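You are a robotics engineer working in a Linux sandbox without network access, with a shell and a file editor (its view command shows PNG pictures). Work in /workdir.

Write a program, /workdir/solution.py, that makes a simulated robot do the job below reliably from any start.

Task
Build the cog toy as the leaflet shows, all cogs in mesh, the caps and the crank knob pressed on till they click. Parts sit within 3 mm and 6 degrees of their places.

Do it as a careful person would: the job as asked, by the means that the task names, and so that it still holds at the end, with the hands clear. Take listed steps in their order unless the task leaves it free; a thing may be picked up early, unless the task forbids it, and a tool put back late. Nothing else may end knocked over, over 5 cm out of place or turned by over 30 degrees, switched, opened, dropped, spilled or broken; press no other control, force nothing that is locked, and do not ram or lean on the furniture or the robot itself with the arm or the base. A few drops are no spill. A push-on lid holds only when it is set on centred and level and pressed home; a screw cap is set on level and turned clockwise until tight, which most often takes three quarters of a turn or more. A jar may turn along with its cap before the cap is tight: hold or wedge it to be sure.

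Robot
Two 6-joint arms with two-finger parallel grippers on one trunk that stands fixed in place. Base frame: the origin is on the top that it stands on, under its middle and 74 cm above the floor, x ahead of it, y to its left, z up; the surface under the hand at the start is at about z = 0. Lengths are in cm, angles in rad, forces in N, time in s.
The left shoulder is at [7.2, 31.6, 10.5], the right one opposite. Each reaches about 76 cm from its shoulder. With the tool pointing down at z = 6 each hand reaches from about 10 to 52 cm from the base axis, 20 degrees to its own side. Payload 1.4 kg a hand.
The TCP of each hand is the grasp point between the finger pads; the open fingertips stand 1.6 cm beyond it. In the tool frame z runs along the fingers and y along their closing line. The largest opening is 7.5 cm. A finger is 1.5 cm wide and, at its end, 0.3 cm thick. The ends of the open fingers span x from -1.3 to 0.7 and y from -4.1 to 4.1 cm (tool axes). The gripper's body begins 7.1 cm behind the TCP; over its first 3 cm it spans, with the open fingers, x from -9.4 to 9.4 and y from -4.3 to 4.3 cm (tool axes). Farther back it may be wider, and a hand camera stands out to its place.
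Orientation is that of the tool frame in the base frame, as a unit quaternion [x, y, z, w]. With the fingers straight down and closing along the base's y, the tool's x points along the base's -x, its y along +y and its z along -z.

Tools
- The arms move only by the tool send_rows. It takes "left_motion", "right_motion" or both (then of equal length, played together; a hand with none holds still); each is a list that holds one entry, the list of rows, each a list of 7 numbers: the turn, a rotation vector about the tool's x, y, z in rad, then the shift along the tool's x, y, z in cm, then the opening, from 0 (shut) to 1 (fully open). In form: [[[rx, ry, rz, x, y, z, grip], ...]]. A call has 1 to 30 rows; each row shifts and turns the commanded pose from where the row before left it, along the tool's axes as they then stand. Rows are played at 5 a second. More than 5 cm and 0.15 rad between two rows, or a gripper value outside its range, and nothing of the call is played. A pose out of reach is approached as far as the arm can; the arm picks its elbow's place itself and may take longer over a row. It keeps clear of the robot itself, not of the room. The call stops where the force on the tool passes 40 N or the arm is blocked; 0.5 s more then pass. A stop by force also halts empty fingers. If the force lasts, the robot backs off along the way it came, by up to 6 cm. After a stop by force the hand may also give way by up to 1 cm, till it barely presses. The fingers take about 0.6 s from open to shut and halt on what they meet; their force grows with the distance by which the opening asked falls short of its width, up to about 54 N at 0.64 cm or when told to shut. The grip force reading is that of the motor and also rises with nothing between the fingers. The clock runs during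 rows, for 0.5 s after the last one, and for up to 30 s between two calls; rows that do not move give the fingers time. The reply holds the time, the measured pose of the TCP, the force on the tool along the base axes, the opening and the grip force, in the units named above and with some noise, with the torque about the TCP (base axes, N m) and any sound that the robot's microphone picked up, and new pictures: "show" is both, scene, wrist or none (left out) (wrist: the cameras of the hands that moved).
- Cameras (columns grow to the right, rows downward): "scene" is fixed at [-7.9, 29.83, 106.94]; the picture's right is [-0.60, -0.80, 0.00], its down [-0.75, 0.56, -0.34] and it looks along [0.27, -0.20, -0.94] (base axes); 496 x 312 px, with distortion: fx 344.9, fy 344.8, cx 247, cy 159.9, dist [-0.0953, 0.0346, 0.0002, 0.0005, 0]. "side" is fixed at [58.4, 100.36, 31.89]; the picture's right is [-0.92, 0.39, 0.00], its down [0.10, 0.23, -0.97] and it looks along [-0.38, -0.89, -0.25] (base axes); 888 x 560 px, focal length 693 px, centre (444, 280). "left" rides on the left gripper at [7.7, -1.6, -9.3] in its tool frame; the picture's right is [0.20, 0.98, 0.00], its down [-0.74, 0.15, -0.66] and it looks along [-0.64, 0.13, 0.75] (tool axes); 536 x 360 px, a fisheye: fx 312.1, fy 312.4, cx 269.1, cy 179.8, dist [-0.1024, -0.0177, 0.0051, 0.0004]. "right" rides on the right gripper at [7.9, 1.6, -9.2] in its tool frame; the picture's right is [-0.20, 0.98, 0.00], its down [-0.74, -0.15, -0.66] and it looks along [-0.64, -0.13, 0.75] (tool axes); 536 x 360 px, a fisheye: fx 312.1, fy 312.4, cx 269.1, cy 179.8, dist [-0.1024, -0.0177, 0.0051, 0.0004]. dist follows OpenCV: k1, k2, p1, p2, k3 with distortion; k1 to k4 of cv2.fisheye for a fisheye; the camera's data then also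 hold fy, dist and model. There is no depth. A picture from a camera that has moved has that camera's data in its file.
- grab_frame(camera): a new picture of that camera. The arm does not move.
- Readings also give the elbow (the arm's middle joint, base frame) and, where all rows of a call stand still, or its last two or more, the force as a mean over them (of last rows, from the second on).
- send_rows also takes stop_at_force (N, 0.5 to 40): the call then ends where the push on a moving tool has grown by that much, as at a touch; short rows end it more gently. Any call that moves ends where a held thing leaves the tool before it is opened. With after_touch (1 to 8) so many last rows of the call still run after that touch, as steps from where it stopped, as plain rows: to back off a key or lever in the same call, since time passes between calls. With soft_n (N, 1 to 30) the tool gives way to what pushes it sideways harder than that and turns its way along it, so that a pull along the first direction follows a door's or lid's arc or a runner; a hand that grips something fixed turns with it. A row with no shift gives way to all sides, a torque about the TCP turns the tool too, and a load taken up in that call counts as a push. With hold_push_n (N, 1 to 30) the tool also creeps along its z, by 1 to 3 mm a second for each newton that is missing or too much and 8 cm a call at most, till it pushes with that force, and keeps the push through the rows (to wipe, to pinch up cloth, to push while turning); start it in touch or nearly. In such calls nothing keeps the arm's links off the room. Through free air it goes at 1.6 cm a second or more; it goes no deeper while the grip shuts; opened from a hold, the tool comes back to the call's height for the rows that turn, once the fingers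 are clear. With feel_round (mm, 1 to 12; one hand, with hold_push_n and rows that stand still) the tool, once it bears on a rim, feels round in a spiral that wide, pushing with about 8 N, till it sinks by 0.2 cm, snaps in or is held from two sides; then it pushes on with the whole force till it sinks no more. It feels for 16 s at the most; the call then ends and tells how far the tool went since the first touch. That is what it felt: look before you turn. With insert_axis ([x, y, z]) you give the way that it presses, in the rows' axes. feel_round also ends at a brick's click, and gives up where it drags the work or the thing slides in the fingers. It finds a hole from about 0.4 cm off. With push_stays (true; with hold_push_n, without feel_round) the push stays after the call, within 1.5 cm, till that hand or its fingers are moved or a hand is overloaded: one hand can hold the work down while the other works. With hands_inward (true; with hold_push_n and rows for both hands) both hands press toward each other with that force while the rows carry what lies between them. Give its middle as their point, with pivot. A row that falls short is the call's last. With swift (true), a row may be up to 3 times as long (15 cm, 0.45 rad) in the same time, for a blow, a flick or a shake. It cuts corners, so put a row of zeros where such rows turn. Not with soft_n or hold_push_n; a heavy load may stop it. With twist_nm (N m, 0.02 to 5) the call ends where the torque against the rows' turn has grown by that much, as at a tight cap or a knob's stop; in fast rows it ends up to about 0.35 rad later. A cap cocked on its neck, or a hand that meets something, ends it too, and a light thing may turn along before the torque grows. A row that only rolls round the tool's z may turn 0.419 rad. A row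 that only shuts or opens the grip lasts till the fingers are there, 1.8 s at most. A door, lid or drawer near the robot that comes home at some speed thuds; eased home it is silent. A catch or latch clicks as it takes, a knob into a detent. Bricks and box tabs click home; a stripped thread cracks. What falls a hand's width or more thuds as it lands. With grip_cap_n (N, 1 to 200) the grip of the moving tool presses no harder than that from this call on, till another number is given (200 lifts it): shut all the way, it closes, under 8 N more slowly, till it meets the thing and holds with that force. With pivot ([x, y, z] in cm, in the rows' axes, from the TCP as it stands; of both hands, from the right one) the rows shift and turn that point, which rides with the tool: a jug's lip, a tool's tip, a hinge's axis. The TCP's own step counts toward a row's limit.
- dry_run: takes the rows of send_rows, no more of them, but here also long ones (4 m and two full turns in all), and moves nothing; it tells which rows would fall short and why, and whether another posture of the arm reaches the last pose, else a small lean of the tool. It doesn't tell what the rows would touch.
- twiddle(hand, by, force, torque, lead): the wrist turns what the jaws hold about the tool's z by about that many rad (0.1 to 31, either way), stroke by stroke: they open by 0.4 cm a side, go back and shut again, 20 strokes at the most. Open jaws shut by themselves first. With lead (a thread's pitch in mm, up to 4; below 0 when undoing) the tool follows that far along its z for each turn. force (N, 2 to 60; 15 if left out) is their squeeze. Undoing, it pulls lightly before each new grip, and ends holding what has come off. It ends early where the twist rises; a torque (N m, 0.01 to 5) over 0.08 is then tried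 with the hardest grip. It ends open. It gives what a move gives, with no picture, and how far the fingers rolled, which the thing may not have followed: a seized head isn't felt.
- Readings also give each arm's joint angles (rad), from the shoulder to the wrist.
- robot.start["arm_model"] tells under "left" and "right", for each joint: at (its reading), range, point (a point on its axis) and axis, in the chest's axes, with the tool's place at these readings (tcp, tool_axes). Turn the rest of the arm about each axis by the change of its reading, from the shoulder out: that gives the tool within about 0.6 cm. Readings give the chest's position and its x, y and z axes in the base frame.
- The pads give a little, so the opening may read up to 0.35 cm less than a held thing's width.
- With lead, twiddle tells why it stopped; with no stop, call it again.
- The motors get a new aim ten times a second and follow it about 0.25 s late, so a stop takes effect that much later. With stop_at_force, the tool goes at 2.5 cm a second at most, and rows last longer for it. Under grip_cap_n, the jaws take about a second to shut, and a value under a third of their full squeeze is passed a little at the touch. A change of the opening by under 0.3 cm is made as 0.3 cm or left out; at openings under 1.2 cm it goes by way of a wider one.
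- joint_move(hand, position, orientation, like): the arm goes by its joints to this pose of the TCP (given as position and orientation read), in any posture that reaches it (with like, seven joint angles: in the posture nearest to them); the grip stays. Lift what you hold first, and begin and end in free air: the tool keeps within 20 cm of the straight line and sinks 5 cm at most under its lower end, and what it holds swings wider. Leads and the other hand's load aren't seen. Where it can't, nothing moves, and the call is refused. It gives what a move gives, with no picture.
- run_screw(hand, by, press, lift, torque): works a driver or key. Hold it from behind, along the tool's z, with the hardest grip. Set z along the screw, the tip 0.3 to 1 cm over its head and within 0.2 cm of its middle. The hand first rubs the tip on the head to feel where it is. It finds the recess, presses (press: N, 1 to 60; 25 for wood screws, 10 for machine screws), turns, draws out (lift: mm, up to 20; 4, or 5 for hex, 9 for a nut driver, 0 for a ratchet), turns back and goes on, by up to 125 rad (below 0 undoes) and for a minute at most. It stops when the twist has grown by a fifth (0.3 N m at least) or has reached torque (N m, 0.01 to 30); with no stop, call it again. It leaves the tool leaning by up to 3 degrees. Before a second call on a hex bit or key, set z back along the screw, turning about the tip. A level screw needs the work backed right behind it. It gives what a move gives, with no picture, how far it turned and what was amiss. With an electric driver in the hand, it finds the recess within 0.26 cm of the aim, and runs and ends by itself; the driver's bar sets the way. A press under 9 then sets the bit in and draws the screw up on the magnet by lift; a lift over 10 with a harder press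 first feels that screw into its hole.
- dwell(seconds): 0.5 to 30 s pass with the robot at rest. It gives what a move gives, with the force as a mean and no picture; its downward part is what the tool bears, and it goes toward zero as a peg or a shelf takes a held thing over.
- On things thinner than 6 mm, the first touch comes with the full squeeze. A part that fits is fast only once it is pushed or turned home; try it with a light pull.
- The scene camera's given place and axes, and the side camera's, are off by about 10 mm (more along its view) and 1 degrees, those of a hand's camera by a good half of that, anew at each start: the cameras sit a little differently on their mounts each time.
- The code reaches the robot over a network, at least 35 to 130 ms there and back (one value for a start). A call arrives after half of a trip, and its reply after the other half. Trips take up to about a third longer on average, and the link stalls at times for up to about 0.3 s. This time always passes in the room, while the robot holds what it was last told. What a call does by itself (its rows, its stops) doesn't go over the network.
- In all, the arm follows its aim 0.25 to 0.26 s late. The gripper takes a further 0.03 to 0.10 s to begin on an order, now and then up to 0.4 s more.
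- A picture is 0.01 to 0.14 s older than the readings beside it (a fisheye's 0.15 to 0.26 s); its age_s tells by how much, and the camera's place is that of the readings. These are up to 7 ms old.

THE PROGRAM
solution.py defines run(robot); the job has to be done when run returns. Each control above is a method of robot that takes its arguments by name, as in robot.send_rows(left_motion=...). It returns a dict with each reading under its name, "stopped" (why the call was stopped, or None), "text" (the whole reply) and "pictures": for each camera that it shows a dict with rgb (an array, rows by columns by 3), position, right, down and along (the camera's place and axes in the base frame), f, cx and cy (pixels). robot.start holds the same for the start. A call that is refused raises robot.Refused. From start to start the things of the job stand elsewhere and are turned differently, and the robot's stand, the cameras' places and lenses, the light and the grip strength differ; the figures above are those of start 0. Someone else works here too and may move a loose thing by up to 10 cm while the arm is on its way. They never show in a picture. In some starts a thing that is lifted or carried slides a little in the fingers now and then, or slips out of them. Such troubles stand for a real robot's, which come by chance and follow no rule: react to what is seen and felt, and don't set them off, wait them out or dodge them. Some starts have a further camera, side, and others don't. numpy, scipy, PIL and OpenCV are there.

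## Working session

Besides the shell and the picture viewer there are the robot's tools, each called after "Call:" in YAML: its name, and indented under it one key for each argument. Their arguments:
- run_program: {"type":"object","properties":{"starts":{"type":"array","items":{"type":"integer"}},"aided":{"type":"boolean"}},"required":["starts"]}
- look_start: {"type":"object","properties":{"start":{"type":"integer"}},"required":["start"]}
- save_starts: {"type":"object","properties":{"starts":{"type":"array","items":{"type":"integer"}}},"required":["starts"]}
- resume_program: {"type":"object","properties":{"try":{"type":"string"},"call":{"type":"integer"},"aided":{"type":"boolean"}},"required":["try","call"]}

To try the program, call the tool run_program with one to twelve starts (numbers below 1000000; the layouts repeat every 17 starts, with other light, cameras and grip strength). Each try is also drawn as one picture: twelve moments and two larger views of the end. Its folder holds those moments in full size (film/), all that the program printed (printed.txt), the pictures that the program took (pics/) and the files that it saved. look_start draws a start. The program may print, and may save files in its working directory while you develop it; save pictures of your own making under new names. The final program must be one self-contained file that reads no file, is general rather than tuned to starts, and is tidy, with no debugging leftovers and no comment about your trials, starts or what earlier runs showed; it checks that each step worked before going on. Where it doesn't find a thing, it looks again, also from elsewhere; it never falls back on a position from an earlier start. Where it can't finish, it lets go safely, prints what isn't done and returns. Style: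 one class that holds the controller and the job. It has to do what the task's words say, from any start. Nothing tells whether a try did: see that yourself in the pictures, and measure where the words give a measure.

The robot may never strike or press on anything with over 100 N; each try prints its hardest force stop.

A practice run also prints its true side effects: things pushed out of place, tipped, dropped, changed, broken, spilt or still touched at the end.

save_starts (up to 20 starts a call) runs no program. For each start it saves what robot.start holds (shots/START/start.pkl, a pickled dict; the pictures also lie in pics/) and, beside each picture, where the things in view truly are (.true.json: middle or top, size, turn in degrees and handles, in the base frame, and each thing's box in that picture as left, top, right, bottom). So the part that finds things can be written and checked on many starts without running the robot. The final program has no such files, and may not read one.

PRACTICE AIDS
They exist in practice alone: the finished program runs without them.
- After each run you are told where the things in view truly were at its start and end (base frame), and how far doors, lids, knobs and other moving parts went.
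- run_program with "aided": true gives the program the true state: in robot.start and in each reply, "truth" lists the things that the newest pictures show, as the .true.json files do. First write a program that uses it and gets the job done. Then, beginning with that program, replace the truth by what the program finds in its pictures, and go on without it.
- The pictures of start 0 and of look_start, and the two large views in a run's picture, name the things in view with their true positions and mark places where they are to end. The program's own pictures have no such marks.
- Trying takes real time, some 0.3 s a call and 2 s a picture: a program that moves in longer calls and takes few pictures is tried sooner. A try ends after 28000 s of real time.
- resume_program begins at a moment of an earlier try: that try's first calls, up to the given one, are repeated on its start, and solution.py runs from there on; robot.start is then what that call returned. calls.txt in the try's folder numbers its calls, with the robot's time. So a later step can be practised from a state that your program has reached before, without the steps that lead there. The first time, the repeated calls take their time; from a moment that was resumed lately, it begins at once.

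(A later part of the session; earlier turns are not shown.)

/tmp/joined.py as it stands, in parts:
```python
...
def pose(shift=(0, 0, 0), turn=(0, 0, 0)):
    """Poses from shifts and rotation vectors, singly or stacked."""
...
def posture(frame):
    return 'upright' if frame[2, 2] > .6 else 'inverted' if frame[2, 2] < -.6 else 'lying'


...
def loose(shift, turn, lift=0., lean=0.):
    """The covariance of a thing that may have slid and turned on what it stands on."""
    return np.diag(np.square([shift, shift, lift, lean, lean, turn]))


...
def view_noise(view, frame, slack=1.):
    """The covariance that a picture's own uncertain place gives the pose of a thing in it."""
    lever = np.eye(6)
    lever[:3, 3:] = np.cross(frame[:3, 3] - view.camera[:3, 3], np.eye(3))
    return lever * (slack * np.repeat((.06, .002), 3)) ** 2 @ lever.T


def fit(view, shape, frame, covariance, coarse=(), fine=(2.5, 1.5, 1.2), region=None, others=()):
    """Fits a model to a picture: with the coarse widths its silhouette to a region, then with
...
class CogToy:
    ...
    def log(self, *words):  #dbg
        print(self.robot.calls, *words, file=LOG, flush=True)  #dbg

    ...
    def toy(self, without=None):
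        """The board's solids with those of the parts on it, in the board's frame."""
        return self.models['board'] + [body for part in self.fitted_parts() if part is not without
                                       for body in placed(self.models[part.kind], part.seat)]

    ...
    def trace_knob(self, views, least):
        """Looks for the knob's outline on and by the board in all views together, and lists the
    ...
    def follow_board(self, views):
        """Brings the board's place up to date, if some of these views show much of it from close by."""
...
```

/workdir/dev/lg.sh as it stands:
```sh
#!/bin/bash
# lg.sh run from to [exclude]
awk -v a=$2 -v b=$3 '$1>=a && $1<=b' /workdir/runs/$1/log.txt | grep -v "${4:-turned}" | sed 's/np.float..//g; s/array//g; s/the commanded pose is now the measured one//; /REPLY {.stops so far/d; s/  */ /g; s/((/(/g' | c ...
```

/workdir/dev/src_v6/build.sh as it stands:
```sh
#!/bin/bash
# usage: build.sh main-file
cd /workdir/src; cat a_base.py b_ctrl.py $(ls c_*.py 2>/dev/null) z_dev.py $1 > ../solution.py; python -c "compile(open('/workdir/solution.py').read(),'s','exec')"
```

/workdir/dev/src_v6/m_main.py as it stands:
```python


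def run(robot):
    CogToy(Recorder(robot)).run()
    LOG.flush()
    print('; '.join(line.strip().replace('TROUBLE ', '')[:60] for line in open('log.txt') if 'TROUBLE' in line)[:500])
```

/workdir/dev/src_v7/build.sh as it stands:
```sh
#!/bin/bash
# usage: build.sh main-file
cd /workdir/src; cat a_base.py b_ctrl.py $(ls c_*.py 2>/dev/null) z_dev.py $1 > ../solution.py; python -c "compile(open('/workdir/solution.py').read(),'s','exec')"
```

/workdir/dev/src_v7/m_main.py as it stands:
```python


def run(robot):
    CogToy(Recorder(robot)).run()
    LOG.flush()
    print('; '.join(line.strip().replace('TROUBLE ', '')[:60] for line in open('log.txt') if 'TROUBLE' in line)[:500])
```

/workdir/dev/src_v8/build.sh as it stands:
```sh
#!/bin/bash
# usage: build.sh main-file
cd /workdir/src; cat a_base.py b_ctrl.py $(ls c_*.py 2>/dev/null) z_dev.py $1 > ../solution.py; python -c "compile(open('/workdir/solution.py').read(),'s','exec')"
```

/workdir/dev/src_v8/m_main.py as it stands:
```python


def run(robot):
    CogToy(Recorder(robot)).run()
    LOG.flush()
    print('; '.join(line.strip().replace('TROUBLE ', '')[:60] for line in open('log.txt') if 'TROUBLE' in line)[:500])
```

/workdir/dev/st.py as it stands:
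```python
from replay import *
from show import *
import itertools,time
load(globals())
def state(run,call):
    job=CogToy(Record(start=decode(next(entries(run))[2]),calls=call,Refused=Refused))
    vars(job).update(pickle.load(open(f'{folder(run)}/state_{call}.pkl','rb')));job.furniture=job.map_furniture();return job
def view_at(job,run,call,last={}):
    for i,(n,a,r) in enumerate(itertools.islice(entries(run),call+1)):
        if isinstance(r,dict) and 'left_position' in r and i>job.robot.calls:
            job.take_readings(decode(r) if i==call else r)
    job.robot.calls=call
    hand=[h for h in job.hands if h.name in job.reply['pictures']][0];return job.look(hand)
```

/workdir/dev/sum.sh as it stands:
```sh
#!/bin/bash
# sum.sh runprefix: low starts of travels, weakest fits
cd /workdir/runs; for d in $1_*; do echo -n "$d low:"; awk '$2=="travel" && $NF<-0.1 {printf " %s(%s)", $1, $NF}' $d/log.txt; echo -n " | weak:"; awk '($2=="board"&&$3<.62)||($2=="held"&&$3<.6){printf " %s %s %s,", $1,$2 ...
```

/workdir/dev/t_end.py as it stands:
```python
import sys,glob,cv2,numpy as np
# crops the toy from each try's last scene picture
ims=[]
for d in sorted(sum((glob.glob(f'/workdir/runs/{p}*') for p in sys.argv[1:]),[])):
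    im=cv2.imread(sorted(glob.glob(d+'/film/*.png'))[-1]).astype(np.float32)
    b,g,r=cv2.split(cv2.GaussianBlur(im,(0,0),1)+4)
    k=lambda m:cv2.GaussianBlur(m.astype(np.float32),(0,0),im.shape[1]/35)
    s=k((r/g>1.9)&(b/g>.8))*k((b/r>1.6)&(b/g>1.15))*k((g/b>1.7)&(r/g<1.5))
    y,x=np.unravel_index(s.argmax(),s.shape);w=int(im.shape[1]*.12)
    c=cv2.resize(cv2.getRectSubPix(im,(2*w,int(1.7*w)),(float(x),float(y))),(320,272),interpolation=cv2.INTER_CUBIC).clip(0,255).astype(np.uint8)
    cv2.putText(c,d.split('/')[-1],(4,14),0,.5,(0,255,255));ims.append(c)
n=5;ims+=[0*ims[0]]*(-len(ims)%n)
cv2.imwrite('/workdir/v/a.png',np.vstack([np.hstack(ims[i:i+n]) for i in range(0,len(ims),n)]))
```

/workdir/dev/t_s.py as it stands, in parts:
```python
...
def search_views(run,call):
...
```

View /workdir/v/a.png

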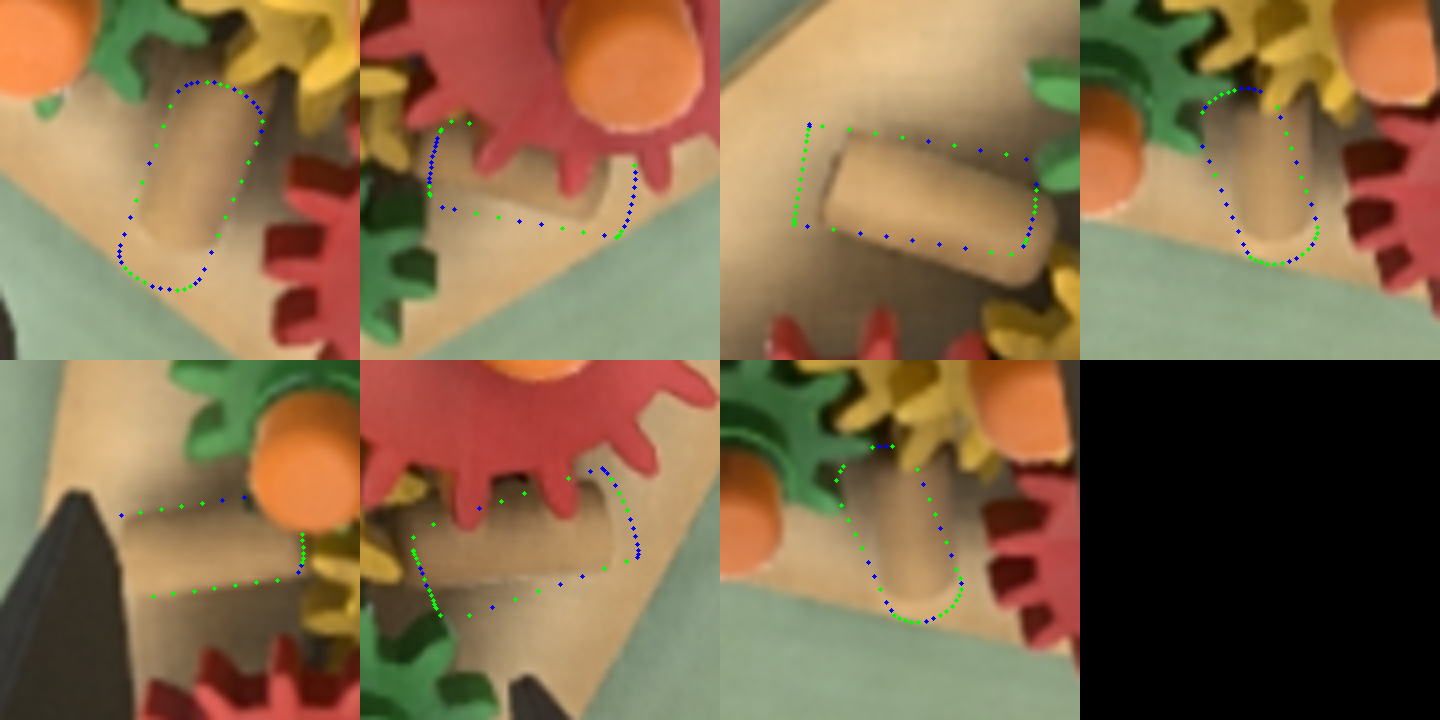

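```bash
cd /workdir/dev; cat > t_out6.py <<'E'
from t_s import *
import re
cases=[]
for d in sorted(glob.glob('/workdir/runs/03[126]_*')):
    L=open(d+'/log.txt').read().split('\n');n=0
    for l in L:
        if '== search knob' in l and n<4: cases.append((d.split('/')[-1],int(l.split()[0])));n+=1
k=int(sys.argv[1])
for run,call in cases[k::2]:
    try: job,views,tr=search_views(run,call)
    except Exception as e: print(run,call,'x');continue
    views=views[:7]
    if len(views)<3: continue
    job.log=lambda *w:None;job.follow_board(views)
    cands=[];old=job.fit_part
    def spy(view,kind,guess,odd,shift=.6):
        if view is views[0]: cands.append(guess)
        return old(view,kind,guess,odd,shift)
    job.fit_part=spy;out=[];job.log=lambda *w: w[0].strip()=='trace' and out.append(w)
    job.trace_knob(views,9);job.fit_part=old;res=[]
    for c,w in zip(cands,out):
        def sup(f):
            fits=[fit(v,job.models['knob'],f,loose(.1,.1)+view_noise(v,f,1.5),(),(4,2.5,1.5,1.2),None,[(job.toy(),job.board.pose)]) for v in views]
            return sum(x.support for x in fits if x)/(sum(map(bool,fits))+.2)
        s=[sup(c@pose((0,0,z))) for z in ((-.8,-.4,0,.4,.8) if posture(c)=='lying' else (0,))]
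        res.append((w[4],w[3]+max(s),int(np.argmax(s))-2,w[1].round().tolist()))
    res.sort(key=lambda r:-r[1])
    print(run[:3]+run[9:],call,len(views),*[f'{a:.2f}>{b:.2f}/{s}{m}'.replace('.0,',',').replace('.0]',']').replace(' ','') for a,b,s,m in res[:3]],flush=True)
E
(timeout 560 python t_out6.py 0 > /tmp/o0.txt 2>&1 & timeout 560 python t_out6.py 1 > /tmp/o1.txt 2>&1; wait); sort /tmp/o0.txt /tmp/o1.txt
```

```text
03112 360 7 1.51>1.54/-2[31,23,8] 1.16>1.22/-2[24,13,3] 1.18>1.21/-1[33,19,3]
03112 430 7 1.33>1.35/-2[31,23,8] 1.13>1.15/0[33,19,3] 1.02>1.05/0[31,20,5]
03112 484 7 1.35>1.35/-2[31,23,8] 1.14>1.19/-1[33,19,3] 1.02>1.08/-2[31,20,5]
03112 538 7 1.32>1.34/-2[31,23,8] 1.14>1.20/0[33,19,3] 1.05>1.04/-2[31,20,5]
03113 350 6 1.56>1.62/-2[28,8,4] 1.13>1.13/-1[34,-6,3] 1.05>1.10/-2[26,5,3]
03113 374 3 1.44>1.47/0[28,11,1] 1.16>1.12/-2[25,4,3] 1.03>1.05/2[27,7,3]
03113 423 7 1.26>1.24/0[29,-3,5] 1.17>1.17/1[29,-5,3] 1.14>1.16/0[25,4,3]
03113 514 7 0.00>0.00/-2[9,-10,1] 0.00>0.00/-2[9,-10,1] 0.00>0.00/-2[9,-10,1]
03115 384 3 1.64>1.64/0[40,-14,1] 1.29>1.27/0[24,-18,3] 1.16>1.22/2[35,-18,3]
03115 430 3 1.17>1.26/0[25,-17,3] 1.17>1.18/1[36,-11,3] 1.09>1.10/-2[36,-2,3]
03115 490 7 1.16>1.16/-2[25,-19,3] 1.16>1.15/1[25,-16,3] 1.11>1.11/1[33,-9,3]
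03115 567 3 1.28>1.28/-2[25,-17,3] 1.43>1.19/-2[31,-6,8] 1.11>1.14/-1[33,-5,6]
0314 407 7 1.28>1.29/1[24,-4,3] 1.16>1.19/1[26,-16,3] 1.08>1.16/-1[25,-19,3]
0314 477 7 1.00>1.06/1[36,-18,3] 0.97>1.03/0[25,-20,3] 0.97>1.03/2[25,-18,3]
0314 532 7 1.03>1.08/1[36,-18,3] 0.94>0.99/2[26,-16,3] 0.96>0.98/1[25,-21,3]
0314 587 7 1.10>1.12/2[36,-18,3] 0.99>1.03/-1[23,-20,3] 0.95>1.03/1[25,-21,3]
0317 367 3 1.46>1.52/-1[33,5,3] 1.20>1.33/-2[35,4,3] 1.18>1.27/0[22,3,3]
0317 389 7 1.15>1.17/-2[29,-6,3] 1.07>1.13/-2[22,4,3] 1.09>1.13/-2[24,2,4]
0317 466 7 1.02>1.11/1[37,6,3] 0.97>1.03/-1[36,4,3] 1.02>1.01/0[36,8,3]
0317 525 7 1.08>1.10/2[37,6,3] 0.99>1.02/0[36,4,3] 1.00>0.98/1[36,8,3]
03212 359 3 1.55>1.56/-2[31,29,4] 1.09>1.14/0[33,20,3] 1.06>1.06/2[33,29,3]
03212 381 3 1.70>1.70/-2[31,26,8] 1.12>1.19/-1[31,20,3] 1.18>1.12/0[33,20,3]
03213 361 3 1.50>1.52/0[24,0,6] 1.18>1.23/1[25,6,3] 1.13>1.16/1[24,3,5]
03213 412 3 1.55>1.54/-2[28,-4,4] 1.21>1.22/0[31,-4,3] 1.13>1.16/0[29,-2,3]
03213 436 7 1.37>1.41/0[29,-6,3] 1.09>1.15/-2[33,-6,3] 1.09>1.13/-2[35,-6,3]
0324 416 3 1.82>1.82/-2[24,-2,4] 1.11>1.15/-1[26,-2,3] 1.12>1.10/2[25,0,3]
0327 358 3 1.12>1.20/-2[20,-6,3] 1.08>1.16/-2[20,3,5] 1.07>1.14/2[36,-8,3]
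0327 413 3 1.19>1.21/0[20,-6,3] 1.09>1.12/-1[29,-7,3] 1.05>1.08/1[36,-8,3]
0327 463 7 1.78>1.78/-2[39,-11,2] 1.19>1.21/0[20,5,3] 1.07>1.18/1[20,-5,3]
0327 557 3 1.90>1.90/-2[39,-11,2] 1.22>1.24/0[30,-4,3] 1.21>1.17/0[39,-2,3]
0361 377 3 1.65>1.64/-2[27,-0,8] 1.21>1.39/1[32,-9,3] 1.30>1.32/1[32,-17,3]
0361 405 3 1.81>1.80/-2[25,-6,8] 1.16>1.21/0[30,-9,3] 1.12>1.20/-1[20,-19,3]
0361 430 7 1.68>1.68/-2[26,-6,8] 1.16>1.18/2[20,-18,3] 1.12>1.17/-2[22,-15,3]
0361 528 7 1.24>1.37/-2[31,-7,3] 1.16>1.17/1[21,-16,3] 1.16>1.16/0[22,-14,3]
03615 441 3 1.64>1.71/-2[31,-4,8] 1.14>1.14/-1[34,-18,3] 1.14>1.10/0[32,1,3]
03615 467 3 1.21>1.21/1[33,-9,3] 1.20>1.19/0[33,-17,3] 1.12>1.10/2[32,2,3]
03615 493 7 1.51>1.50/0[19,-4,3] 1.14>1.16/-2[22,-18,3] 1.04>1.13/-2[32,-7,3]
0363 390 3 1.57>1.56/0[31,37,1] 1.00>1.05/-1[35,13,3] 1.12>1.02/2[34,23,3]
0363 415 3 1.64>1.59/0[18,30,1] 1.17>1.20/0[25,14,3] 1.10>1.15/-1[25,16,3]
0363 438 7 1.09>1.13/-2[25,14,3] 1.04>1.06/2[25,16,3] 1.02>1.03/2[25,12,3]
0369 388 3 1.60>1.60/-2[16,9,2] 1.19>1.24/1[34,0,3] 1.20>1.22/2[23,-6,3]
0369 418 3 1.19>1.36/1[23,-12,3] 1.19>1.22/-2[34,0,3] 1.15>1.19/0[34,-2,3]
0369 443 7 1.62>1.63/0[27,2,6] 1.31>1.27/2[23,-12,3] 1.19>1.23/1[23,-14,3]
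```

```bash
cd /workdir; src/build.sh m_main.py; rm -rf dev/src_v9; cp -r src dev/src_v9; df -h /workdir | tail -1; du -sh runs
```

```text
/dev/vda        252G   11G   72G  13% /
8.1G	runs
```

Call:
run_program:
  starts: [3001,3002,3003,3004,3005,3006,3007,3008,3009,3010,3011,3012]

```text
start 3001: the program ran to its end; ended at 580 s after 376 calls; force stops 0; side effects: none; picture: runs/038_start3001/film.png
truly, at the start (base frame, cm): cog board middle [27.5, -3.9, 3.7], turned -87.0 degrees; red cog middle [32.7, -39.2, 1.1], turned 104.0 degrees; tall spacer middle [16.7, 33.6, 1.2], turned -10.0 degrees; yellow cog middle [37.9, 39.1, 1.4], turned 72.0 degrees; short spacer middle [4.5, 13.2, 0.5], turned -36.0 degrees; green cog middle [9.9, -13.4, 1.1], turned -93.0 degrees; short spacer middle [16.6, 23.3, 0.5], turned 51.0 degrees; blue cog middle [52.0, 31.0, 1.1], turned 118.0 degrees; short spacer middle [41.8, 4.5, 0.5], turned 29.0 degrees; purple cog middle [36.4, -24.4, 1.1], turned -158.0 degrees; short spacer middle [21.3, -42.8, 0.5], turned -12.0 degrees; axle cap middle [27.3, 16.6, 0.8], turned 179.0 degrees; axle cap middle [34.9, 14.6, 0.8], turned -74.0 degrees; axle cap middle [42.9, -6.9, 0.8], turned -154.0 degrees; axle cap middle [41.0, -15.9, 0.8], turned 56.0 degrees; axle cap middle [11.7, -21.1, 0.8], turned 131.0 degrees
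truly, at the end (base frame, cm): cog board middle [27.5, -3.9, 3.7], turned -87.0 degrees; red cog middle [27.9, 5.0, 5.5], turned -157.0 degrees; tall spacer middle [27.9, 5.0, 3.2], turned 95.0 degrees; yellow cog middle [25.6, -0.7, 4.3], turned 3.0 degrees; short spacer middle [27.5, -9.0, 2.5], turned -53.0 degrees; green cog middle [30.4, -4.3, 4.0], turned -148.0 degrees; short spacer middle [30.6, -13.7, 2.5], turned 125.0 degrees; blue cog middle [27.5, -9.0, 4.0], turned -176.0 degrees; short spacer middle [30.4, -4.4, 2.5], turned 0.0 degrees; purple cog middle [30.5, -13.6, 4.0], turned -143.0 degrees; axle cap middle [27.4, -9.1, 5.9], turned 152.0 degrees; axle cap middle [27.9, 5.0, 7.4], turned -41.0 degrees; axle cap middle [30.4, -4.4, 5.9], turned 148.0 degrees; axle cap middle [25.6, -0.7, 6.4], turned 103.0 degrees; axle cap middle [30.6, -13.7, 5.9], turned 149.0 degrees; crank knob middle [25.4, 3.9, 7.6], turned -42.0 degrees
The cog toy is built.
352 the knob was not where it had been

start 3002: the program ran to its end; ended at 532 s after 357 calls; force stops 0; side effects: none; picture: runs/038_start3002/film.png
truly, at the start (base frame, cm): cog board middle [33.0, -13.5, 3.7], turned -179.0 degrees; red cog middle [41.8, -41.8, 1.1], turned 75.0 degrees; tall spacer middle [24.3, -0.9, 1.2], turned 82.0 degrees; yellow cog middle [31.2, 1.9, 1.4], turned 93.0 degrees; short spacer middle [38.1, 20.2, 0.5], turned 86.0 degrees; green cog middle [29.9, -60.3, 1.1], turned 111.0 degrees; short spacer middle [51.1, -25.2, 0.5], turned 76.0 degrees; blue cog middle [8.9, 10.4, 1.1], turned -42.0 degrees; short spacer middle [52.9, -54.5, 0.5], turned -118.0 degrees; purple cog middle [8.3, -61.6, 1.1], turned -168.0 degrees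; short spacer middle [16.0, -29.6, 0.5], turned -35.0 degrees; axle cap middle [15.7, 23.6, 0.8], turned -115.0 degrees; axle cap middle [9.4, -11.3, 0.8], turned -17.0 degrees; axle cap middle [27.6, 13.6, 0.8], turned 134.0 degrees; axle cap middle [25.4, -34.8, 0.8], turned 162.0 degrees; axle cap middle [42.6, -53.1, 0.8], turned 10.0 degrees
truly, at the end (base frame, cm): cog board middle [33.0, -13.5, 3.7], turned -179.0 degrees; red cog middle [41.9, -14.1, 5.5], turned 149.0 degrees; tall spacer middle [41.8, -14.1, 3.2], turned 59.0 degrees; yellow cog middle [36.3, -11.7, 4.3], turned 54.0 degrees; short spacer middle [27.8, -13.3, 2.5], turned -18.0 degrees; green cog middle [32.4, -16.4, 4.0], turned -150.0 degrees; short spacer middle [36.3, -11.7, 2.5], turned 168.0 degrees; blue cog middle [27.8, -13.3, 4.0], turned -11.0 degrees; short spacer middle [32.5, -16.4, 2.5], turned -14.0 degrees; purple cog middle [23.1, -16.3, 4.0], turned -40.0 degrees; short spacer middle [23.2, -16.4, 2.5], turned 28.0 degrees; axle cap middle [23.1, -16.4, 5.9], turned -65.0 degrees; axle cap middle [36.3, -11.7, 6.4], turned -104.0 degrees; axle cap middle [27.8, -13.3, 5.9], turned 149.0 degrees; axle cap middle [41.8, -14.1, 7.4], turned 103.0 degrees; axle cap middle [32.5, -16.4, 5.9], turned 148.0 degrees
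The cog toy is built.

start 3003: the program ran to its end; ended at 621 s after 403 calls; force stops 0; side effects: none; picture: runs/038_start3003/film.png
truly, at the start (base frame, cm): cog board middle [27.3, -11.8, 3.7], turned -93.0 degrees; red cog middle [38.1, -36.4, 1.1], turned 75.0 degrees; tall spacer middle [45.1, -17.7, 1.2], turned -79.0 degrees; yellow cog middle [31.1, 14.2, 1.4], turned 177.0 degrees; short spacer middle [50.8, 4.2, 0.5], turned 148.0 degrees; green cog middle [17.6, -44.8, 1.1], turned -165.0 degrees; short spacer middle [24.7, 31.4, 0.5], turned 125.0 degrees; blue cog middle [15.2, 21.1, 1.1], turned -103.0 degrees; short spacer middle [39.7, -51.1, 0.5], turned -178.0 degrees; purple cog middle [54.2, -38.5, 1.1], turned -47.0 degrees; short spacer middle [47.1, -50.6, 0.5], turned 37.0 degrees; axle cap middle [45.9, -6.0, 0.8], turned -36.0 degrees; axle cap middle [40.0, -12.2, 0.8], turned -12.0 degrees; axle cap middle [48.8, 14.0, 0.8], turned 37.0 degrees; axle cap middle [14.8, -29.7, 0.8], turned 72.0 degrees; axle cap middle [24.9, -44.2, 0.8], turned -57.0 degrees
truly, at the end (base frame, cm): cog board middle [27.3, -11.8, 3.7], turned -93.0 degrees; red cog middle [28.6, -3.0, 5.5], turned -132.0 degrees; tall spacer middle [28.6, -3.0, 3.2], turned -10.0 degrees; yellow cog middle [25.8, -8.4, 4.3], turned 164.0 degrees; short spacer middle [29.4, -21.8, 2.5], turned 84.0 degrees; green cog middle [30.2, -12.5, 4.0], turned -63.0 degrees; short spacer middle [26.8, -16.9, 2.5], turned -57.0 degrees; blue cog middle [26.7, -17.0, 4.0], turned 72.0 degrees; short spacer middle [30.1, -12.6, 2.5], turned -55.0 degrees; purple cog middle [29.4, -21.8, 4.0], turned -23.0 degrees; short spacer middle [25.8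, -8.4, 2.5], turned 34.0 degrees; axle cap middle [30.1, -12.5, 5.9], turned -114.0 degrees; axle cap middle [28.5, -3.0, 7.4], turned 30.0 degrees; axle cap middle [26.7, -16.9, 5.9], turned -11.0 degrees; axle cap middle [29.4, -21.8, 5.9], turned 51.0 degrees; axle cap middle [25.7, -8.4, 6.4], turned 43.0 degrees
The cog toy is built.
47 the short spacer was not where it had been; 66 the short spacer was not where it had been; 351 there is no clear way

start 3004: the program ran to its end; ended at 542 s after 378 calls; force stops 0; side effects: none; picture: runs/038_start3004/film.png
truly, at the start (base frame, cm): cog board middle [28.7, 16.2, 3.7], turned -90.0 degrees; red cog middle [11.9, 1.2, 1.1], turned -108.0 degrees; tall spacer middle [45.9, 16.0, 1.2], turned 140.0 degrees; yellow cog middle [18.7, 42.7, 1.4], turned 133.0 degrees; short spacer middle [37.1, 50.4, 0.5], turned 38.0 degrees; green cog middle [16.9, -23.2, 1.1], turned -107.0 degrees; blue cog middle [39.6, 41.6, 1.1], turned 11.0 degrees; short spacer middle [45.0, 30.8, 0.5], turned 61.0 degrees; purple cog middle [41.5, -22.0, 1.1], turned -97.0 degrees; short spacer middle [41.4, 10.5, 0.5], turned -70.0 degrees; axle cap middle [31.4, 45.5, 0.8], turned -75.0 degrees; axle cap middle [27.0, 61.8, 0.8], turned 2.0 degrees; axle cap middle [47.0, 8.6, 0.8], turned 74.0 degrees; axle cap middle [29.5, -24.2, 0.8], turned 158.0 degrees; axle cap middle [18.1, -11.3, 0.8], turned 87.0 degrees; crank knob middle [34.8, -3.0, 0.9], turned -13.0 degrees
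truly, at the end (base frame, cm): cog board middle [28.8, 16.2, 3.7], turned -90.0 degrees; red cog middle [29.5, 25.0, 5.5], turned -32.0 degrees; tall spacer middle [29.5, 25.0, 3.2], turned 109.0 degrees; yellow cog middle [26.9, 19.5, 4.3], turned 12.0 degrees; short spacer middle [28.5, 11.0, 2.5], turned -35.0 degrees; green cog middle [31.6, 15.7, 4.0], turned -166.0 degrees; blue cog middle [28.5, 11.0, 4.0], turned -45.0 degrees; short spacer middle [31.4, 6.3, 2.5], turned 108.0 degrees; purple cog middle [31.4, 6.4, 4.0], turned -164.0 degrees; short spacer middle [27.0, 19.5, 2.5], turned -71.0 degrees; axle cap middle [29.5, 25.0, 7.4], turned -119.0 degrees; axle cap middle [27.0, 19.5, 6.4], turned -88.0 degrees; axle cap middle [28.5, 11.0, 5.9], turned -32.0 degrees; axle cap middle [31.4, 6.3, 5.9], turned 98.0 degrees; axle cap middle [31.6, 15.6, 5.9], turned 71.0 degrees; crank knob middle [31.8, 23.6, 7.6], turned 57.0 degrees
The cog toy is built.
47 the short spacer was not where it had been

start 3005: the program ran to its end; ended at 592 s after 392 calls; force stops 0; side effects: none; picture: runs/038_start3005/film.png
truly, at the start (base frame, cm): cog board middle [29.2, -0.2, 3.7], turned -7.0 degrees; red cog middle [26.0, -28.9, 1.1], turned -120.0 degrees; tall spacer middle [42.6, 22.7, 1.2], turned 13.0 degrees; yellow cog middle [21.9, 18.2, 1.4], turned -81.0 degrees; short spacer middle [44.7, 16.4, 0.5], turned -61.0 degrees; green cog middle [50.5, -37.6, 1.1], turned -39.0 degrees; short spacer middle [25.7, 32.7, 0.5], turned 21.0 degrees; blue cog middle [35.2, 33.3, 1.1], turned 115.0 degrees; short spacer middle [37.4, -27.4, 0.5], turned -146.0 degrees; purple cog middle [16.4, -15.0, 1.1], turned 90.0 degrees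; short spacer middle [50.5, -28.2, 0.5], turned 20.0 degrees; axle cap middle [33.4, 18.9, 0.8], turned 91.0 degrees; axle cap middle [45.4, 43.6, 0.8], turned -4.0 degrees; axle cap middle [25.4, 37.1, 0.8], turned -85.0 degrees; axle cap middle [36.2, -35.1, 0.8], turned 26.0 degrees; axle cap middle [32.4, -13.1, 0.8], turned 118.0 degrees
truly, at the end (base frame, cm): cog board middle [29.2, -0.2, 3.7], turned -7.0 degrees; red cog middle [20.5, 1.6, 5.5], turned -14.0 degrees; tall spacer middle [20.5, 1.6, 3.2], turned -39.0 degrees; yellow cog middle [25.7, -1.6, 4.3], turned -137.0 degrees; short spacer middle [25.7, -1.6, 2.5], turned -80.0 degrees; green cog middle [30.1, 2.7, 4.0], turned 26.0 degrees; short spacer middle [30.2, 2.6, 2.5], turned 3.0 degrees; blue cog middle [34.3, -1.1, 4.0], turned -21.0 degrees; short spacer middle [34.3, -1.1, 2.5], turned -29.0 degrees; purple cog middle [39.4, 1.2, 4.0], turned 64.0 degrees; short spacer middle [39.4, 1.3, 2.5], turned 60.0 degrees; axle cap middle [20.5, 1.6, 7.4], turned 59.0 degrees; axle cap middle [30.1, 2.6, 5.9], turned -66.0 degrees; axle cap middle [25.7, -1.6, 6.4], turned -164.0 degrees; axle cap middle [39.3, 1.3, 5.9], turned 68.0 degrees; axle cap middle [34.3, -1.1, 5.9], turned -158.0 degrees
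The cog toy is built.
355 the knob slipped out of the fingers

start 3006: the program ran to its end; ended at 673 s after 489 calls; force stops 0; side effects: none; picture: runs/038_start3006/film.png
truly, at the start (base frame, cm): cog board middle [24.6, -16.0, 3.7], turned -86.0 degrees; red cog middle [15.1, -43.9, 1.1], turned 141.0 degrees; tall spacer middle [54.5, -1.8, 1.2], turned -69.0 degrees; yellow cog middle [0.6, -14.5, 1.4], turned 176.0 degrees; green cog middle [3.3, -56.8, 1.1], turned 105.0 degrees; short spacer middle [27.6, 13.1, 0.5], turned 27.0 degrees; blue cog middle [19.8, 15.1, 1.1], turned 35.0 degrees; short spacer middle [38.0, -25.9, 0.5], turned 71.0 degrees; purple cog middle [39.2, -60.1, 1.1], turned -139.0 degrees; short spacer middle [28.5, -50.6, 0.5], turned -151.0 degrees; axle cap middle [6.4, 14.9, 0.8], turned -158.0 degrees; axle cap middle [13.1, 23.9, 0.8], turned 41.0 degrees; axle cap middle [37.4, -18.7, 0.8], turned -120.0 degrees; axle cap middle [44.3, -30.9, 0.8], turned -165.0 degrees; axle cap middle [29.4, -55.0, 0.8], turned -125.0 degrees; crank knob middle [30.1, -38.3, 0.9], turned -161.0 degrees
truly, at the end (base frame, cm): cog board middle [24.7, -16.0, 3.7], turned -86.0 degrees; red cog middle [24.9, -7.1, 5.5], turned -87.0 degrees; tall spacer middle [24.9, -7.1, 3.2], turned -166.0 degrees; yellow cog middle [22.7, -12.8, 4.3], turned -137.0 degrees; green cog middle [27.6, -16.5, 4.0], turned -131.0 degrees; blue cog middle [24.7, -21.2, 4.0], turned 81.0 degrees; short spacer middle [22.7, -12.8, 2.5], turned 119.0 degrees; purple cog middle [27.9, -25.7, 4.0], turned -163.0 degrees; short spacer middle [24.6, -21.1, 2.5], turned -71.0 degrees; axle cap middle [24.7, -21.2, 5.9], turned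 41.0 degrees; axle cap middle [27.9, -25.7, 5.9], turned -13.0 degrees; axle cap middle [24.9, -7.2, 7.4], turned -85.0 degrees; axle cap middle [27.6, -16.4, 5.9], turned -42.0 degrees; axle cap middle [22.7, -12.8, 6.4], turned -32.0 degrees; crank knob middle [25.1, -9.8, 7.6], turned 0.0 degrees; orange two-by-three brick middle [27.9, 77.2, 1.2], turned -89.0 degrees
The cog toy is built.
304 right hand out of reach, approached as far as the arm ca; 309 there is no clear way; 317 there is no clear way; 325 there is no clear way; 333 there is no clear way; 335 there is no clear way; 343 there is no clear way; 351 there is no clear way; 443 the knob was not where it had been

start 3007: the program ran to its end; ended at 639 s after 424 calls; force stops 0; side effects: none; picture: runs/038_start3007/film.png
truly, at the start (base frame, cm): cog board middle [29.9, -13.1, 3.7], turned -90.0 degrees; red cog middle [24.6, -53.1, 1.1], turned 3.0 degrees; tall spacer middle [42.6, -3.1, 1.2], turned 119.0 degrees; yellow cog middle [36.2, 12.6, 1.4], turned 12.0 degrees; short spacer middle [37.2, 4.9, 0.5], turned 76.0 degrees; green cog middle [18.9, -36.5, 1.1], turned -176.0 degrees; short spacer middle [12.0, 17.6, 0.5], turned -137.0 degrees; blue cog middle [35.5, 34.5, 1.1], turned -99.0 degrees; short spacer middle [15.7, -12.2, 0.5], turned -33.0 degrees; purple cog middle [37.5, -40.7, 1.1], turned 178.0 degrees; short spacer middle [24.2, -30.5, 0.5], turned -10.0 degrees; axle cap middle [49.8, 20.0, 0.8], turned -54.0 degrees; axle cap middle [19.6, 22.3, 0.8], turned 169.0 degrees; axle cap middle [24.0, 10.8, 0.8], turned -152.0 degrees; axle cap middle [48.4, -30.2, 0.8], turned -175.0 degrees; axle cap middle [47.2, -26.0, 0.8], turned 98.0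 degrees
truly, at the end (base frame, cm): cog board middle [29.9, -13.0, 3.7], turned -90.0 degrees; red cog middle [30.7, -4.2, 5.5], turned -2.0 degrees; tall spacer middle [30.7, -4.2, 3.2], turned 144.0 degrees; yellow cog middle [28.2, -9.8, 4.3], turned -89.0 degrees; short spacer middle [29.7, -18.3, 2.5], turned 64.0 degrees; green cog middle [32.8, -13.7, 4.0], turned -68.0 degrees; short spacer middle [32.6, -23.0, 2.5], turned -45.0 degrees; blue cog middle [29.6, -18.3, 4.0], turned 117.0 degrees; purple cog middle [32.5, -23.0, 4.0], turned -148.0 degrees; short spacer middle [32.9, -13.7, 2.5], turned 82.0 degrees; axle cap middle [32.6, -23.0, 5.9], turned -174.0 degrees; axle cap middle [29.6, -18.2, 5.9], turned 63.0 degrees; axle cap middle [32.8, -13.7, 5.9], turned -92.0 degrees; axle cap middle [28.2, -9.8, 6.4], turned -69.0 degrees; axle cap middle [30.7, -4.2, 7.4], turned 146.0 degrees; crank knob middle [33.4, -4.3, 7.6], turned -17.0 degrees
The cog toy is built.
153 the yellow cog was not where it had been; 397 the knob did not click

start 3008: the program ran to its end; ended at 582 s after 386 calls; force stops 0; side effects: none; picture: runs/038_start3008/film.png
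truly, at the start (base frame, cm): cog board middle [20.0, 4.6, 3.7], turned -88.0 degrees; red cog middle [14.0, -18.8, 1.1], turned 16.0 degrees; tall spacer middle [33.5, 9.4, 1.2], turned -174.0 degrees; yellow cog middle [36.5, 20.1, 1.4], turned 98.0 degrees; short spacer middle [41.5, 7.4, 0.5], turned 55.0 degrees; green cog middle [26.0, -35.9, 1.1], turned -109.0 degrees; short spacer middle [45.0, 49.6, 0.5], turned -153.0 degrees; blue cog middle [29.2, 47.7, 1.1], turned 39.0 degrees; short spacer middle [27.3, -14.4, 0.5], turned 35.0 degrees; purple cog middle [46.0, -31.5, 1.1], turned -4.0 degrees; short spacer middle [35.3, -23.0, 0.5], turned 155.0 degrees; axle cap middle [22.5, 33.5, 0.8], turned -53.0 degrees; axle cap middle [36.1, 34.0, 0.8], turned -71.0 degrees; axle cap middle [42.2, 2.4, 0.8], turned -27.0 degrees; axle cap middle [48.2, 14.2, 0.8], turned 72.0 degrees; axle cap middle [31.6, -0.9, 0.8], turned 14.0 degrees
truly, at the end (base frame, cm): cog board middle [20.0, 4.6, 3.7], turned -88.0 degrees; red cog middle [20.5, 13.5, 5.5], turned -153.0 degrees; tall spacer middle [20.5, 13.4, 3.2], turned 175.0 degrees; yellow cog middle [18.1, 7.9, 4.3], turned 79.0 degrees; short spacer middle [18.1, 7.9, 2.5], turned 98.0 degrees; green cog middle [22.8, 4.1, 4.0], turned 31.0 degrees; short spacer middle [23.0, -5.2, 2.5], turned 164.0 degrees; blue cog middle [19.8, -0.6, 4.0], turned -118.0 degrees; purple cog middle [22.9, -5.2, 4.0], turned 36.0 degrees; short spacer middle [22.8, 4.1, 2.5], turned -113.0 degrees; axle cap middle [18.1, 7.8, 6.4], turned -145.0 degrees; axle cap middle [20.5, 13.4, 7.4], turned -117.0 degrees; axle cap middle [19.8, -0.6, 5.9], turned -117.0 degrees; axle cap middle [22.9, -5.2, 5.9], turned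 87.0 degrees; axle cap middle [22.9, 4.1, 5.9], turned 74.0 degrees; crank knob middle [18.0, 12.2, 7.6], turned -99.0 degrees
The cog toy is built.
102 the short spacer was not where it had been; 108 the fingers missed the short spacer

start 3009: the program ran to its end; ended at 533 s after 358 calls; force stops 0; side effects: none; picture: runs/038_start3009/film.png
truly, at the start (base frame, cm): cog board middle [30.8, 21.1, 3.7], turned -82.0 degrees; red cog middle [16.3, -11.4, 1.1], turned 36.0 degrees; tall spacer middle [19.4, 59.5, 1.2], turned 150.0 degrees; yellow cog middle [13.2, 9.7, 1.4], turned 172.0 degrees; short spacer middle [49.7, 50.8, 0.5], turned -96.0 degrees; green cog middle [41.3, -0.9, 1.1], turned 9.0 degrees; short spacer middle [16.8, 18.0, 0.5], turned 142.0 degrees; blue cog middle [28.6, 45.5, 1.1], turned -111.0 degrees; short spacer middle [4.2, 8.7, 0.5], turned 146.0 degrees; purple cog middle [20.7, -23.9, 1.1], turned 122.0 degrees; short spacer middle [31.1, -30.2, 0.5], turned 15.0 degrees; axle cap middle [35.7, 58.7, 0.8], turned 93.0 degrees; axle cap middle [47.1, 38.9, 0.8], turned -16.0 degrees; axle cap middle [39.9, 46.3, 0.8], turned 10.0 degrees; axle cap middle [53.4, -18.2, 0.8], turned 172.0 degrees; axle cap middle [28.0, -14.8, 0.8], turned 52.0 degrees
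truly, at the end (base frame, cm): cog board middle [30.8, 21.1, 3.7], turned -82.0 degrees; red cog middle [30.4, 29.9, 5.5], turned 38.0 degrees; tall spacer middle [30.5, 30.0, 3.2], turned 85.0 degrees; yellow cog middle [28.7, 24.2, 4.3], turned -150.0 degrees; short spacer middle [31.2, 16.0, 2.5], turned 29.0 degrees; green cog middle [33.8, 20.9, 4.0], turned -30.0 degrees; short spacer middle [28.7, 24.2, 2.5], turned 147.0 degrees; blue cog middle [31.2, 15.9, 4.0], turned -176.0 degrees; short spacer middle [33.8, 20.9, 2.5], turned 138.0 degrees; purple cog middle [34.7, 11.6, 4.0], turned 45.0 degrees; short spacer middle [34.8, 11.7, 2.5], turned 67.0 degrees; axle cap middle [33.8, 20.9, 5.9], turned -36.0 degrees; axle cap middle [28.6, 24.2, 6.4], turned -115.0 degrees; axle cap middle [30.5, 30.0, 7.4], turned -11.0 degrees; axle cap middle [34.8, 11.6, 5.9], turned -152.0 degrees; axle cap middle [31.2, 15.9, 5.9], turned -72.0 degrees
The cog toy is built.
137 the green cog was not where it had been

start 3010: the program ran to its end; ended at 627 s after 410 calls; force stops 0; side effects: none; picture: runs/038_start3010/film.png
truly, at the start (base frame, cm): cog board middle [26.5, -12.8, 3.7], turned -92.0 degrees; red cog middle [22.0, -36.6, 1.1], turned 11.0 degrees; tall spacer middle [9.5, 10.4, 1.2], turned -100.0 degrees; yellow cog middle [11.3, -3.6, 1.4], turned -73.0 degrees; short spacer middle [28.8, 13.9, 0.5], turned -50.0 degrees; green cog middle [32.9, -37.4, 1.1], turned -152.0 degrees; short spacer middle [42.7, -0.3, 0.5], turned -28.0 degrees; blue cog middle [33.8, 29.2, 1.1], turned 119.0 degrees; short spacer middle [41.0, -33.6, 0.5], turned 111.0 degrees; purple cog middle [53.6, -48.8, 1.1], turned -124.0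 degrees; short spacer middle [49.1, -16.0, 0.5], turned 61.0 degrees; axle cap middle [48.2, 8.2, 0.8], turned -8.0 degrees; axle cap middle [42.9, 11.3, 0.8], turned 0.0 degrees; axle cap middle [47.1, 29.4, 0.8], turned -46.0 degrees; axle cap middle [32.1, -47.1, 0.8], turned 165.0 degrees; axle cap middle [54.9, -39.6, 0.8], turned 4.0 degrees
truly, at the end (base frame, cm): cog board middle [26.5, -12.8, 3.7], turned -92.0 degrees; red cog middle [27.6, -4.1, 5.5], turned 101.0 degrees; tall spacer middle [27.5, -4.0, 3.2], turned -175.0 degrees; yellow cog middle [24.9, -9.5, 4.3], turned -85.0 degrees; green cog middle [29.4, -13.5, 4.0], turned -107.0 degrees; short spacer middle [26.0, -18.0, 2.5], turned -148.0 degrees; blue cog middle [26.1, -18.0, 4.0], turned 51.0 degrees; short spacer middle [24.9, -9.5, 2.5], turned 158.0 degrees; purple cog middle [28.9, -22.8, 4.0], turned -138.0 degrees; short spacer middle [29.3, -13.5, 2.5], turned -31.0 degrees; axle cap middle [29.4, -13.5, 5.9], turned -67.0 degrees; axle cap middle [28.9, -22.8, 5.9], turned -104.0 degrees; axle cap middle [24.8, -9.5, 6.4], turned -1.0 degrees; axle cap middle [27.6, -4.0, 7.4], turned -75.0 degrees; axle cap middle [26.1, -18.0, 5.9], turned -160.0 degrees; crank knob middle [27.0, -1.4, 7.6], turned 37.0 degrees
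The cog toy is built.
272 the cap slipped out of the fingers

start 3011: the program ran to its end; ended at 749 s after 479 calls; force stops 0; side effects: none; picture: runs/038_start3011/film.png
truly, at the start (base frame, cm): cog board middle [22.9, -0.6, 3.7], turned -103.0 degrees; red cog middle [46.7, -36.4, 1.1], turned -103.0 degrees; tall spacer middle [8.8, 14.0, 1.2], turned -39.0 degrees; yellow cog middle [40.3, 9.1, 1.4], turned -106.0 degrees; short spacer middle [38.9, 36.5, 0.5], turned -115.0 degrees; green cog middle [39.4, -24.8, 1.1], turned 0.0 degrees; short spacer middle [11.9, 23.5, 0.5], turned 74.0 degrees; blue cog middle [18.1, 41.3, 1.1], turned 75.0 degrees; short spacer middle [14.3, -29.1, 0.5], turned 34.0 degrees; purple cog middle [47.1, -6.9, 1.1], turned -62.0 degrees; short spacer middle [35.9, -31.2, 0.5], turned 150.0 degrees; axle cap middle [37.7, 30.8, 0.8], turned 150.0 degrees; axle cap middle [18.8, 23.6, 0.8], turned 91.0 degrees; axle cap middle [37.6, 22.6, 0.8], turned 176.0 degrees; axle cap middle [35.1, -38.7, 0.8], turned 165.0 degrees; axle cap middle [19.2, -20.4, 0.8], turned -146.0 degrees
truly, at the end (base frame, cm): cog board middle [22.9, -0.6, 3.7], turned -103.0 degrees; red cog middle [25.6, 7.9, 5.5], turned -59.0 degrees; tall spacer middle [25.7, 7.8, 3.2], turned -22.0 degrees; yellow cog middle [22.0, 3.0, 4.3], turned -152.0 degrees; short spacer middle [21.9, 2.9, 2.5], turned 172.0 degrees; green cog middle [25.6, -1.9, 4.0], turned 32.0 degrees; short spacer middle [21.5, -5.6, 2.5], turned -91.0 degrees; blue cog middle [21.5, -5.6, 4.0], turned -25.0 degrees; short spacer middle [23.3, -10.9, 2.5], turned 47.0 degrees; purple cog middle [23.3, -10.8, 4.0], turned 72.0 degrees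; short spacer middle [25.6, -1.8, 2.5], turned -147.0 degrees; axle cap middle [21.9, 3.0, 6.4], turned 91.0 degrees; axle cap middle [23.3, -10.9, 5.9], turned 108.0 degrees; axle cap middle [25.6, 7.8, 7.4], turned 148.0 degrees; axle cap middle [21.5, -5.6, 5.9], turned -116.0 degrees; axle cap middle [25.6, -1.9, 5.9], turned -100.0 degrees
The cog toy is built.
113 right hand out of reach, approached as far as the arm ca; 129 there is no clear way; 395 the knob was not where it had been; 434 the knob slipped out of the fingers

start 3012: the program ran to its end; ended at 539 s after 354 calls; force stops 0; side effects: none; picture: runs/038_start3012/film.png
truly, at the start (base frame, cm): cog board middle [28.8, 19.7, 3.7], turned -88.0 degrees; red cog middle [18.7, -3.3, 1.1], turned -100.0 degrees; tall spacer middle [19.6, 48.5, 1.2], turned 132.0 degrees; yellow cog middle [44.8, 30.1, 1.4], turned 127.0 degrees; short spacer middle [36.7, 58.8, 0.5], turned 144.0 degrees; green cog middle [12.6, -16.7, 1.1], turned 49.0 degrees; short spacer middle [37.5, 52.6, 0.5], turned 180.0 degrees; blue cog middle [8.0, 44.8, 1.1], turned -14.0 degrees; short spacer middle [39.4, -0.2, 0.5], turned 115.0 degrees; purple cog middle [51.3, -11.3, 1.1], turned -170.0 degrees; short spacer middle [12.8, 18.2, 0.5], turned -161.0 degrees; axle cap middle [44.9, 40.5, 0.8], turned 120.0 degrees; axle cap middle [8.8, 55.1, 0.8], turned -174.0 degrees; axle cap middle [25.8, 52.1, 0.8], turned 178.0 degrees; axle cap middle [29.4, -7.7, 0.8], turned -26.0 degrees; axle cap middle [40.9, 9.8, 0.8], turned 137.0 degrees
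truly, at the end (base frame, cm): cog board middle [28.8, 19.7, 3.7], turned -88.0 degrees; red cog middle [29.2, 28.6, 5.5], turned -33.0 degrees; tall spacer middle [29.3, 28.6, 3.2], turned 87.0 degrees; yellow cog middle [26.8, 23.0, 4.3], turned 156.0 degrees; short spacer middle [28.6, 14.5, 2.5], turned -6.0 degrees; green cog middle [31.7, 19.2, 4.0], turned 68.0 degrees; short spacer middle [31.7, 19.2, 2.5], turned 93.0 degrees; blue cog middle [28.6, 14.5, 4.0], turned -147.0 degrees; short spacer middle [31.8, 9.9, 2.5], turned 131.0 degrees; purple cog middle [31.7, 9.9, 4.0], turned -3.0 degrees; short spacer middle [26.9, 23.0, 2.5], turned -158.0 degrees; axle cap middle [31.7, 19.2, 5.9], turned 16.0 degrees; axle cap middle [26.9, 23.0, 6.4], turned 98.0 degrees; axle cap middle [29.3, 28.6, 7.4], turned 133.0 degrees; axle cap middle [31.7, 9.9, 5.9], turned 7.0 degrees; axle cap middle [28.6, 14.5, 5.9], turned 77.0 degrees
The cog toy is built.
```

```bash
cd /workdir; python dev/t_end.py 038; dev/sum.sh 038 | cut -c1-200; echo; dev/lg.sh 038_start3007 385 424 "turned\|dry\|travel" 150 | head -50
```

```text
038_start3001 low: | weak: | felt 1 search 0 surveys 1
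038_start3002 low: | weak: | felt 1 search 0 surveys 1
038_start3003 low: | weak: | felt 1 search 0 surveys 1
038_start3004 low: | weak: | felt 0 search 1 surveys 1
038_start3005 low: | weak: 167 held 0.56, | felt 0 search 1 surveys 1
038_start3006 low: | weak: | felt 0 search 0 surveys 1
038_start3007 low: | weak: | felt 1 search 0 surveys 1
038_start3008 low: 110(-0.95) | weak: 357 held 0.47, | felt 0 search 1 surveys 1
038_start3009 low: | weak: | felt 0 search 0 surveys 1
038_start3010 low: | weak: | felt 2 search 1 surveys 1
038_start3011 low: | weak: | felt 0 search 2 surveys 1
038_start3012 low: | weak: | felt 0 search 0 surveys 1

386 glide [-0.18 0.44 -0.61] miss [ 0.14 -0.05 0.25] [ 0.06 -0.26 -0.3 ] F [-0.6, -0.6, -0.7]
386 held 0.94 0 24 [-0.14 -0.06 0. 0. -0.01 -0. ]
386 board 0.84 876 [-0.02 -0.02 -0.02 0. -0. -0. ] [0.01 0.02 0.03]
387 glide [-0.21 0.14 -0.64] miss [-0. 0.01 -0.04] [-0.28 -0.06 -0.01] F [0.9, 0.0, 0.5]
388 glide [ 0. -0.01 -0.26] miss [-0.03 0.1 -0.19] [ 0.01 0.06 -0.01] F [0.9, -0.1, 0.2]
389 glide [ 0.03 -0.1 0. ] miss [-0.06 0.07 -0.03] [ 0.01 0.06 -0.01] F [0.6, -0.2, -0.1]
390 glide [ 0. 0. -1.38] miss [0.06 0.04 0.91] [ 0.53 -0.82 -0. ] F [1.8, 0.0, 4.1]
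391 glide [0. 0. 0.56] miss [-0.08 -0.01 -0.49] [-0.04 0.27 0.07] F [-0.7, -0.6, -0.5]
392 REPLY {'the right tool went since the first touch': [-0.08, 0.18, -0.01]} opening 1.64
392 felt [ 0.09 0.49 -0.09]
393 glide [ 0. 0. -2.2] miss [-0.02 0.04 2.08] [ 0.91 -1.1 0.01] F [2.2, -4.3, 17.4]
394 glide [ 0. 0. -1.2] miss [-0.07 0.04 1.12] [ 0.88 -0.58 0.02] F [1.1, -4.3, 22.4]
395 glide [ 0. 0. -1.2] miss [-0.18 -0.04 0.73] [0.18 0.16 0.23] F [0.4, -7.5, 25.9]
396 glide [ 0. 0. -1.2] miss [-0.05 0.05 1.08] [ 0.95 -0.39 0.17] F [-0.6, -8.2, 31.1]
397 glide [0. 0. 4.65] miss [ 0.38 0.17 -3.97] [-2.11 1.59 -0.29] F [1.0, -3.0, 12.9]
397 TROUBLE the knob did not click
398 glide [0. 0. 2.] miss [-0.04 0.09 -1.82] [-0.98 0.64 0.14] F [-0.4, -1.6, 2.0]
399 glide [0. 0. 2.] miss [-0.28 -0.08 -1.08] [-1.34 1.88 0.1 ] F [-1.0, -1.0, -0.1]
400 glide [0. 0. 2.] miss [-0.22 0.06 -0.03] [-0.17 0.19 0.14] F [0.0, -0.5, 0.3]
402 board 0.87 497 [-0.05 -0.03 0. -0. 0. 0. ] [0.02 0.02 0.04]
402 pin [-0.37 -0.28 0. ] 89.68565462183803
404 board 0.82 988 [-0.01 -0.01 0.03 0. 0. -0. ] [0.02 0.03 0.03]
404 pin [-0.98 -0.78 0. ] 89.65660817721405
406 board 0.81 570 [ 0.06 -0.03 0.04 -0. -0. 0. ] [0.02 0.01 0.04]
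406 pin [-1.64 -1.45 0. ] 89.59065321223787
406 == knob 0 held ([30.74, -3.73, 11.53]), 'upright', (1.0)) right board open 1.6 lean -0.0 tilts 1 1
410 glide [ 0.3 -0.06 -0.96] miss [-0. 0.06 -0.19] [-0.15 0.19 0.24] F [0.3, -0.8, 0.5]
410 held 0.99 0 26 [-0.08 0.11 0.02 0. -0.01 -0. ]
410 board 0.82 694 [ 0.05 0.03 -0. -0. -0.01 0. ] [0.02 0.01 0.02]
411 glide [ 0.09 0.07 -0.19] miss [ 0.11 -0.03 -0.01] [ 0.14 0.28 -0.23] F [-0.5, -0.6, 0.7]
412 glide [-0.11 0.03 -0.29] miss [ 0.01 -0.08 -0.26] [-0.23 0.14 -0.1 ] F [2.2, 1.9, 0.2]
413 glide [ 0. 0. -1.34] miss [0.05 0.06 0.36] [ 0.18 -0.29 0.01] F [0.4, 0.9, 1.8]
414 glide [ 0. 0. -2.2] miss [-0.04 -0.06 1.98] [ 0.49 -1.4 0.13] F [-1.4, 1.0, 11.2]
415 glide [ 0. 0. -1.2] miss [-0.07 -0.02 1.15] [ 0.56 -1.07 0.16] F [-2.6, 0.0, 15.9]
416 glide [ 0. 0. -1.2] miss [-0.04 -0. 1.14] [ 0.42 -0.69 -0.01] F [-4.4, -0.1, 20.2]
417 glide [ 0. 0. -1.2] miss [ 0.09 -0.05 0.94] [ 0.1 -1.06 -0.11] F [-5.6, -1.2, 24.3]
418 REPLY {'heard': 'snap'} opening 1.64
418 glide [ 0. 0. -1.2] miss [ 0.04 -0.17 0.69] [-0.73 -0.63 -0.08] F [-6.5, -1.0, 27.6]
419 glide [0. 0. 5.56] miss [ 0.14 0.21 -4.89] [-1.2 2.64 0.85] F [-3.9, -1.1, 4.0]
421 glide [0. 0. 3.5] miss [-0.03 0.01 -0.99] [-0.71 0.99 -0.03] F [-0.4, -0.2, -0.2]
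422 glide [ 0.03 -0.01 0.99] miss [-0.03 0.02 -0.43] [-0.13 0.84 -0.01] F [-0.1, -0.4, -0.6]
```

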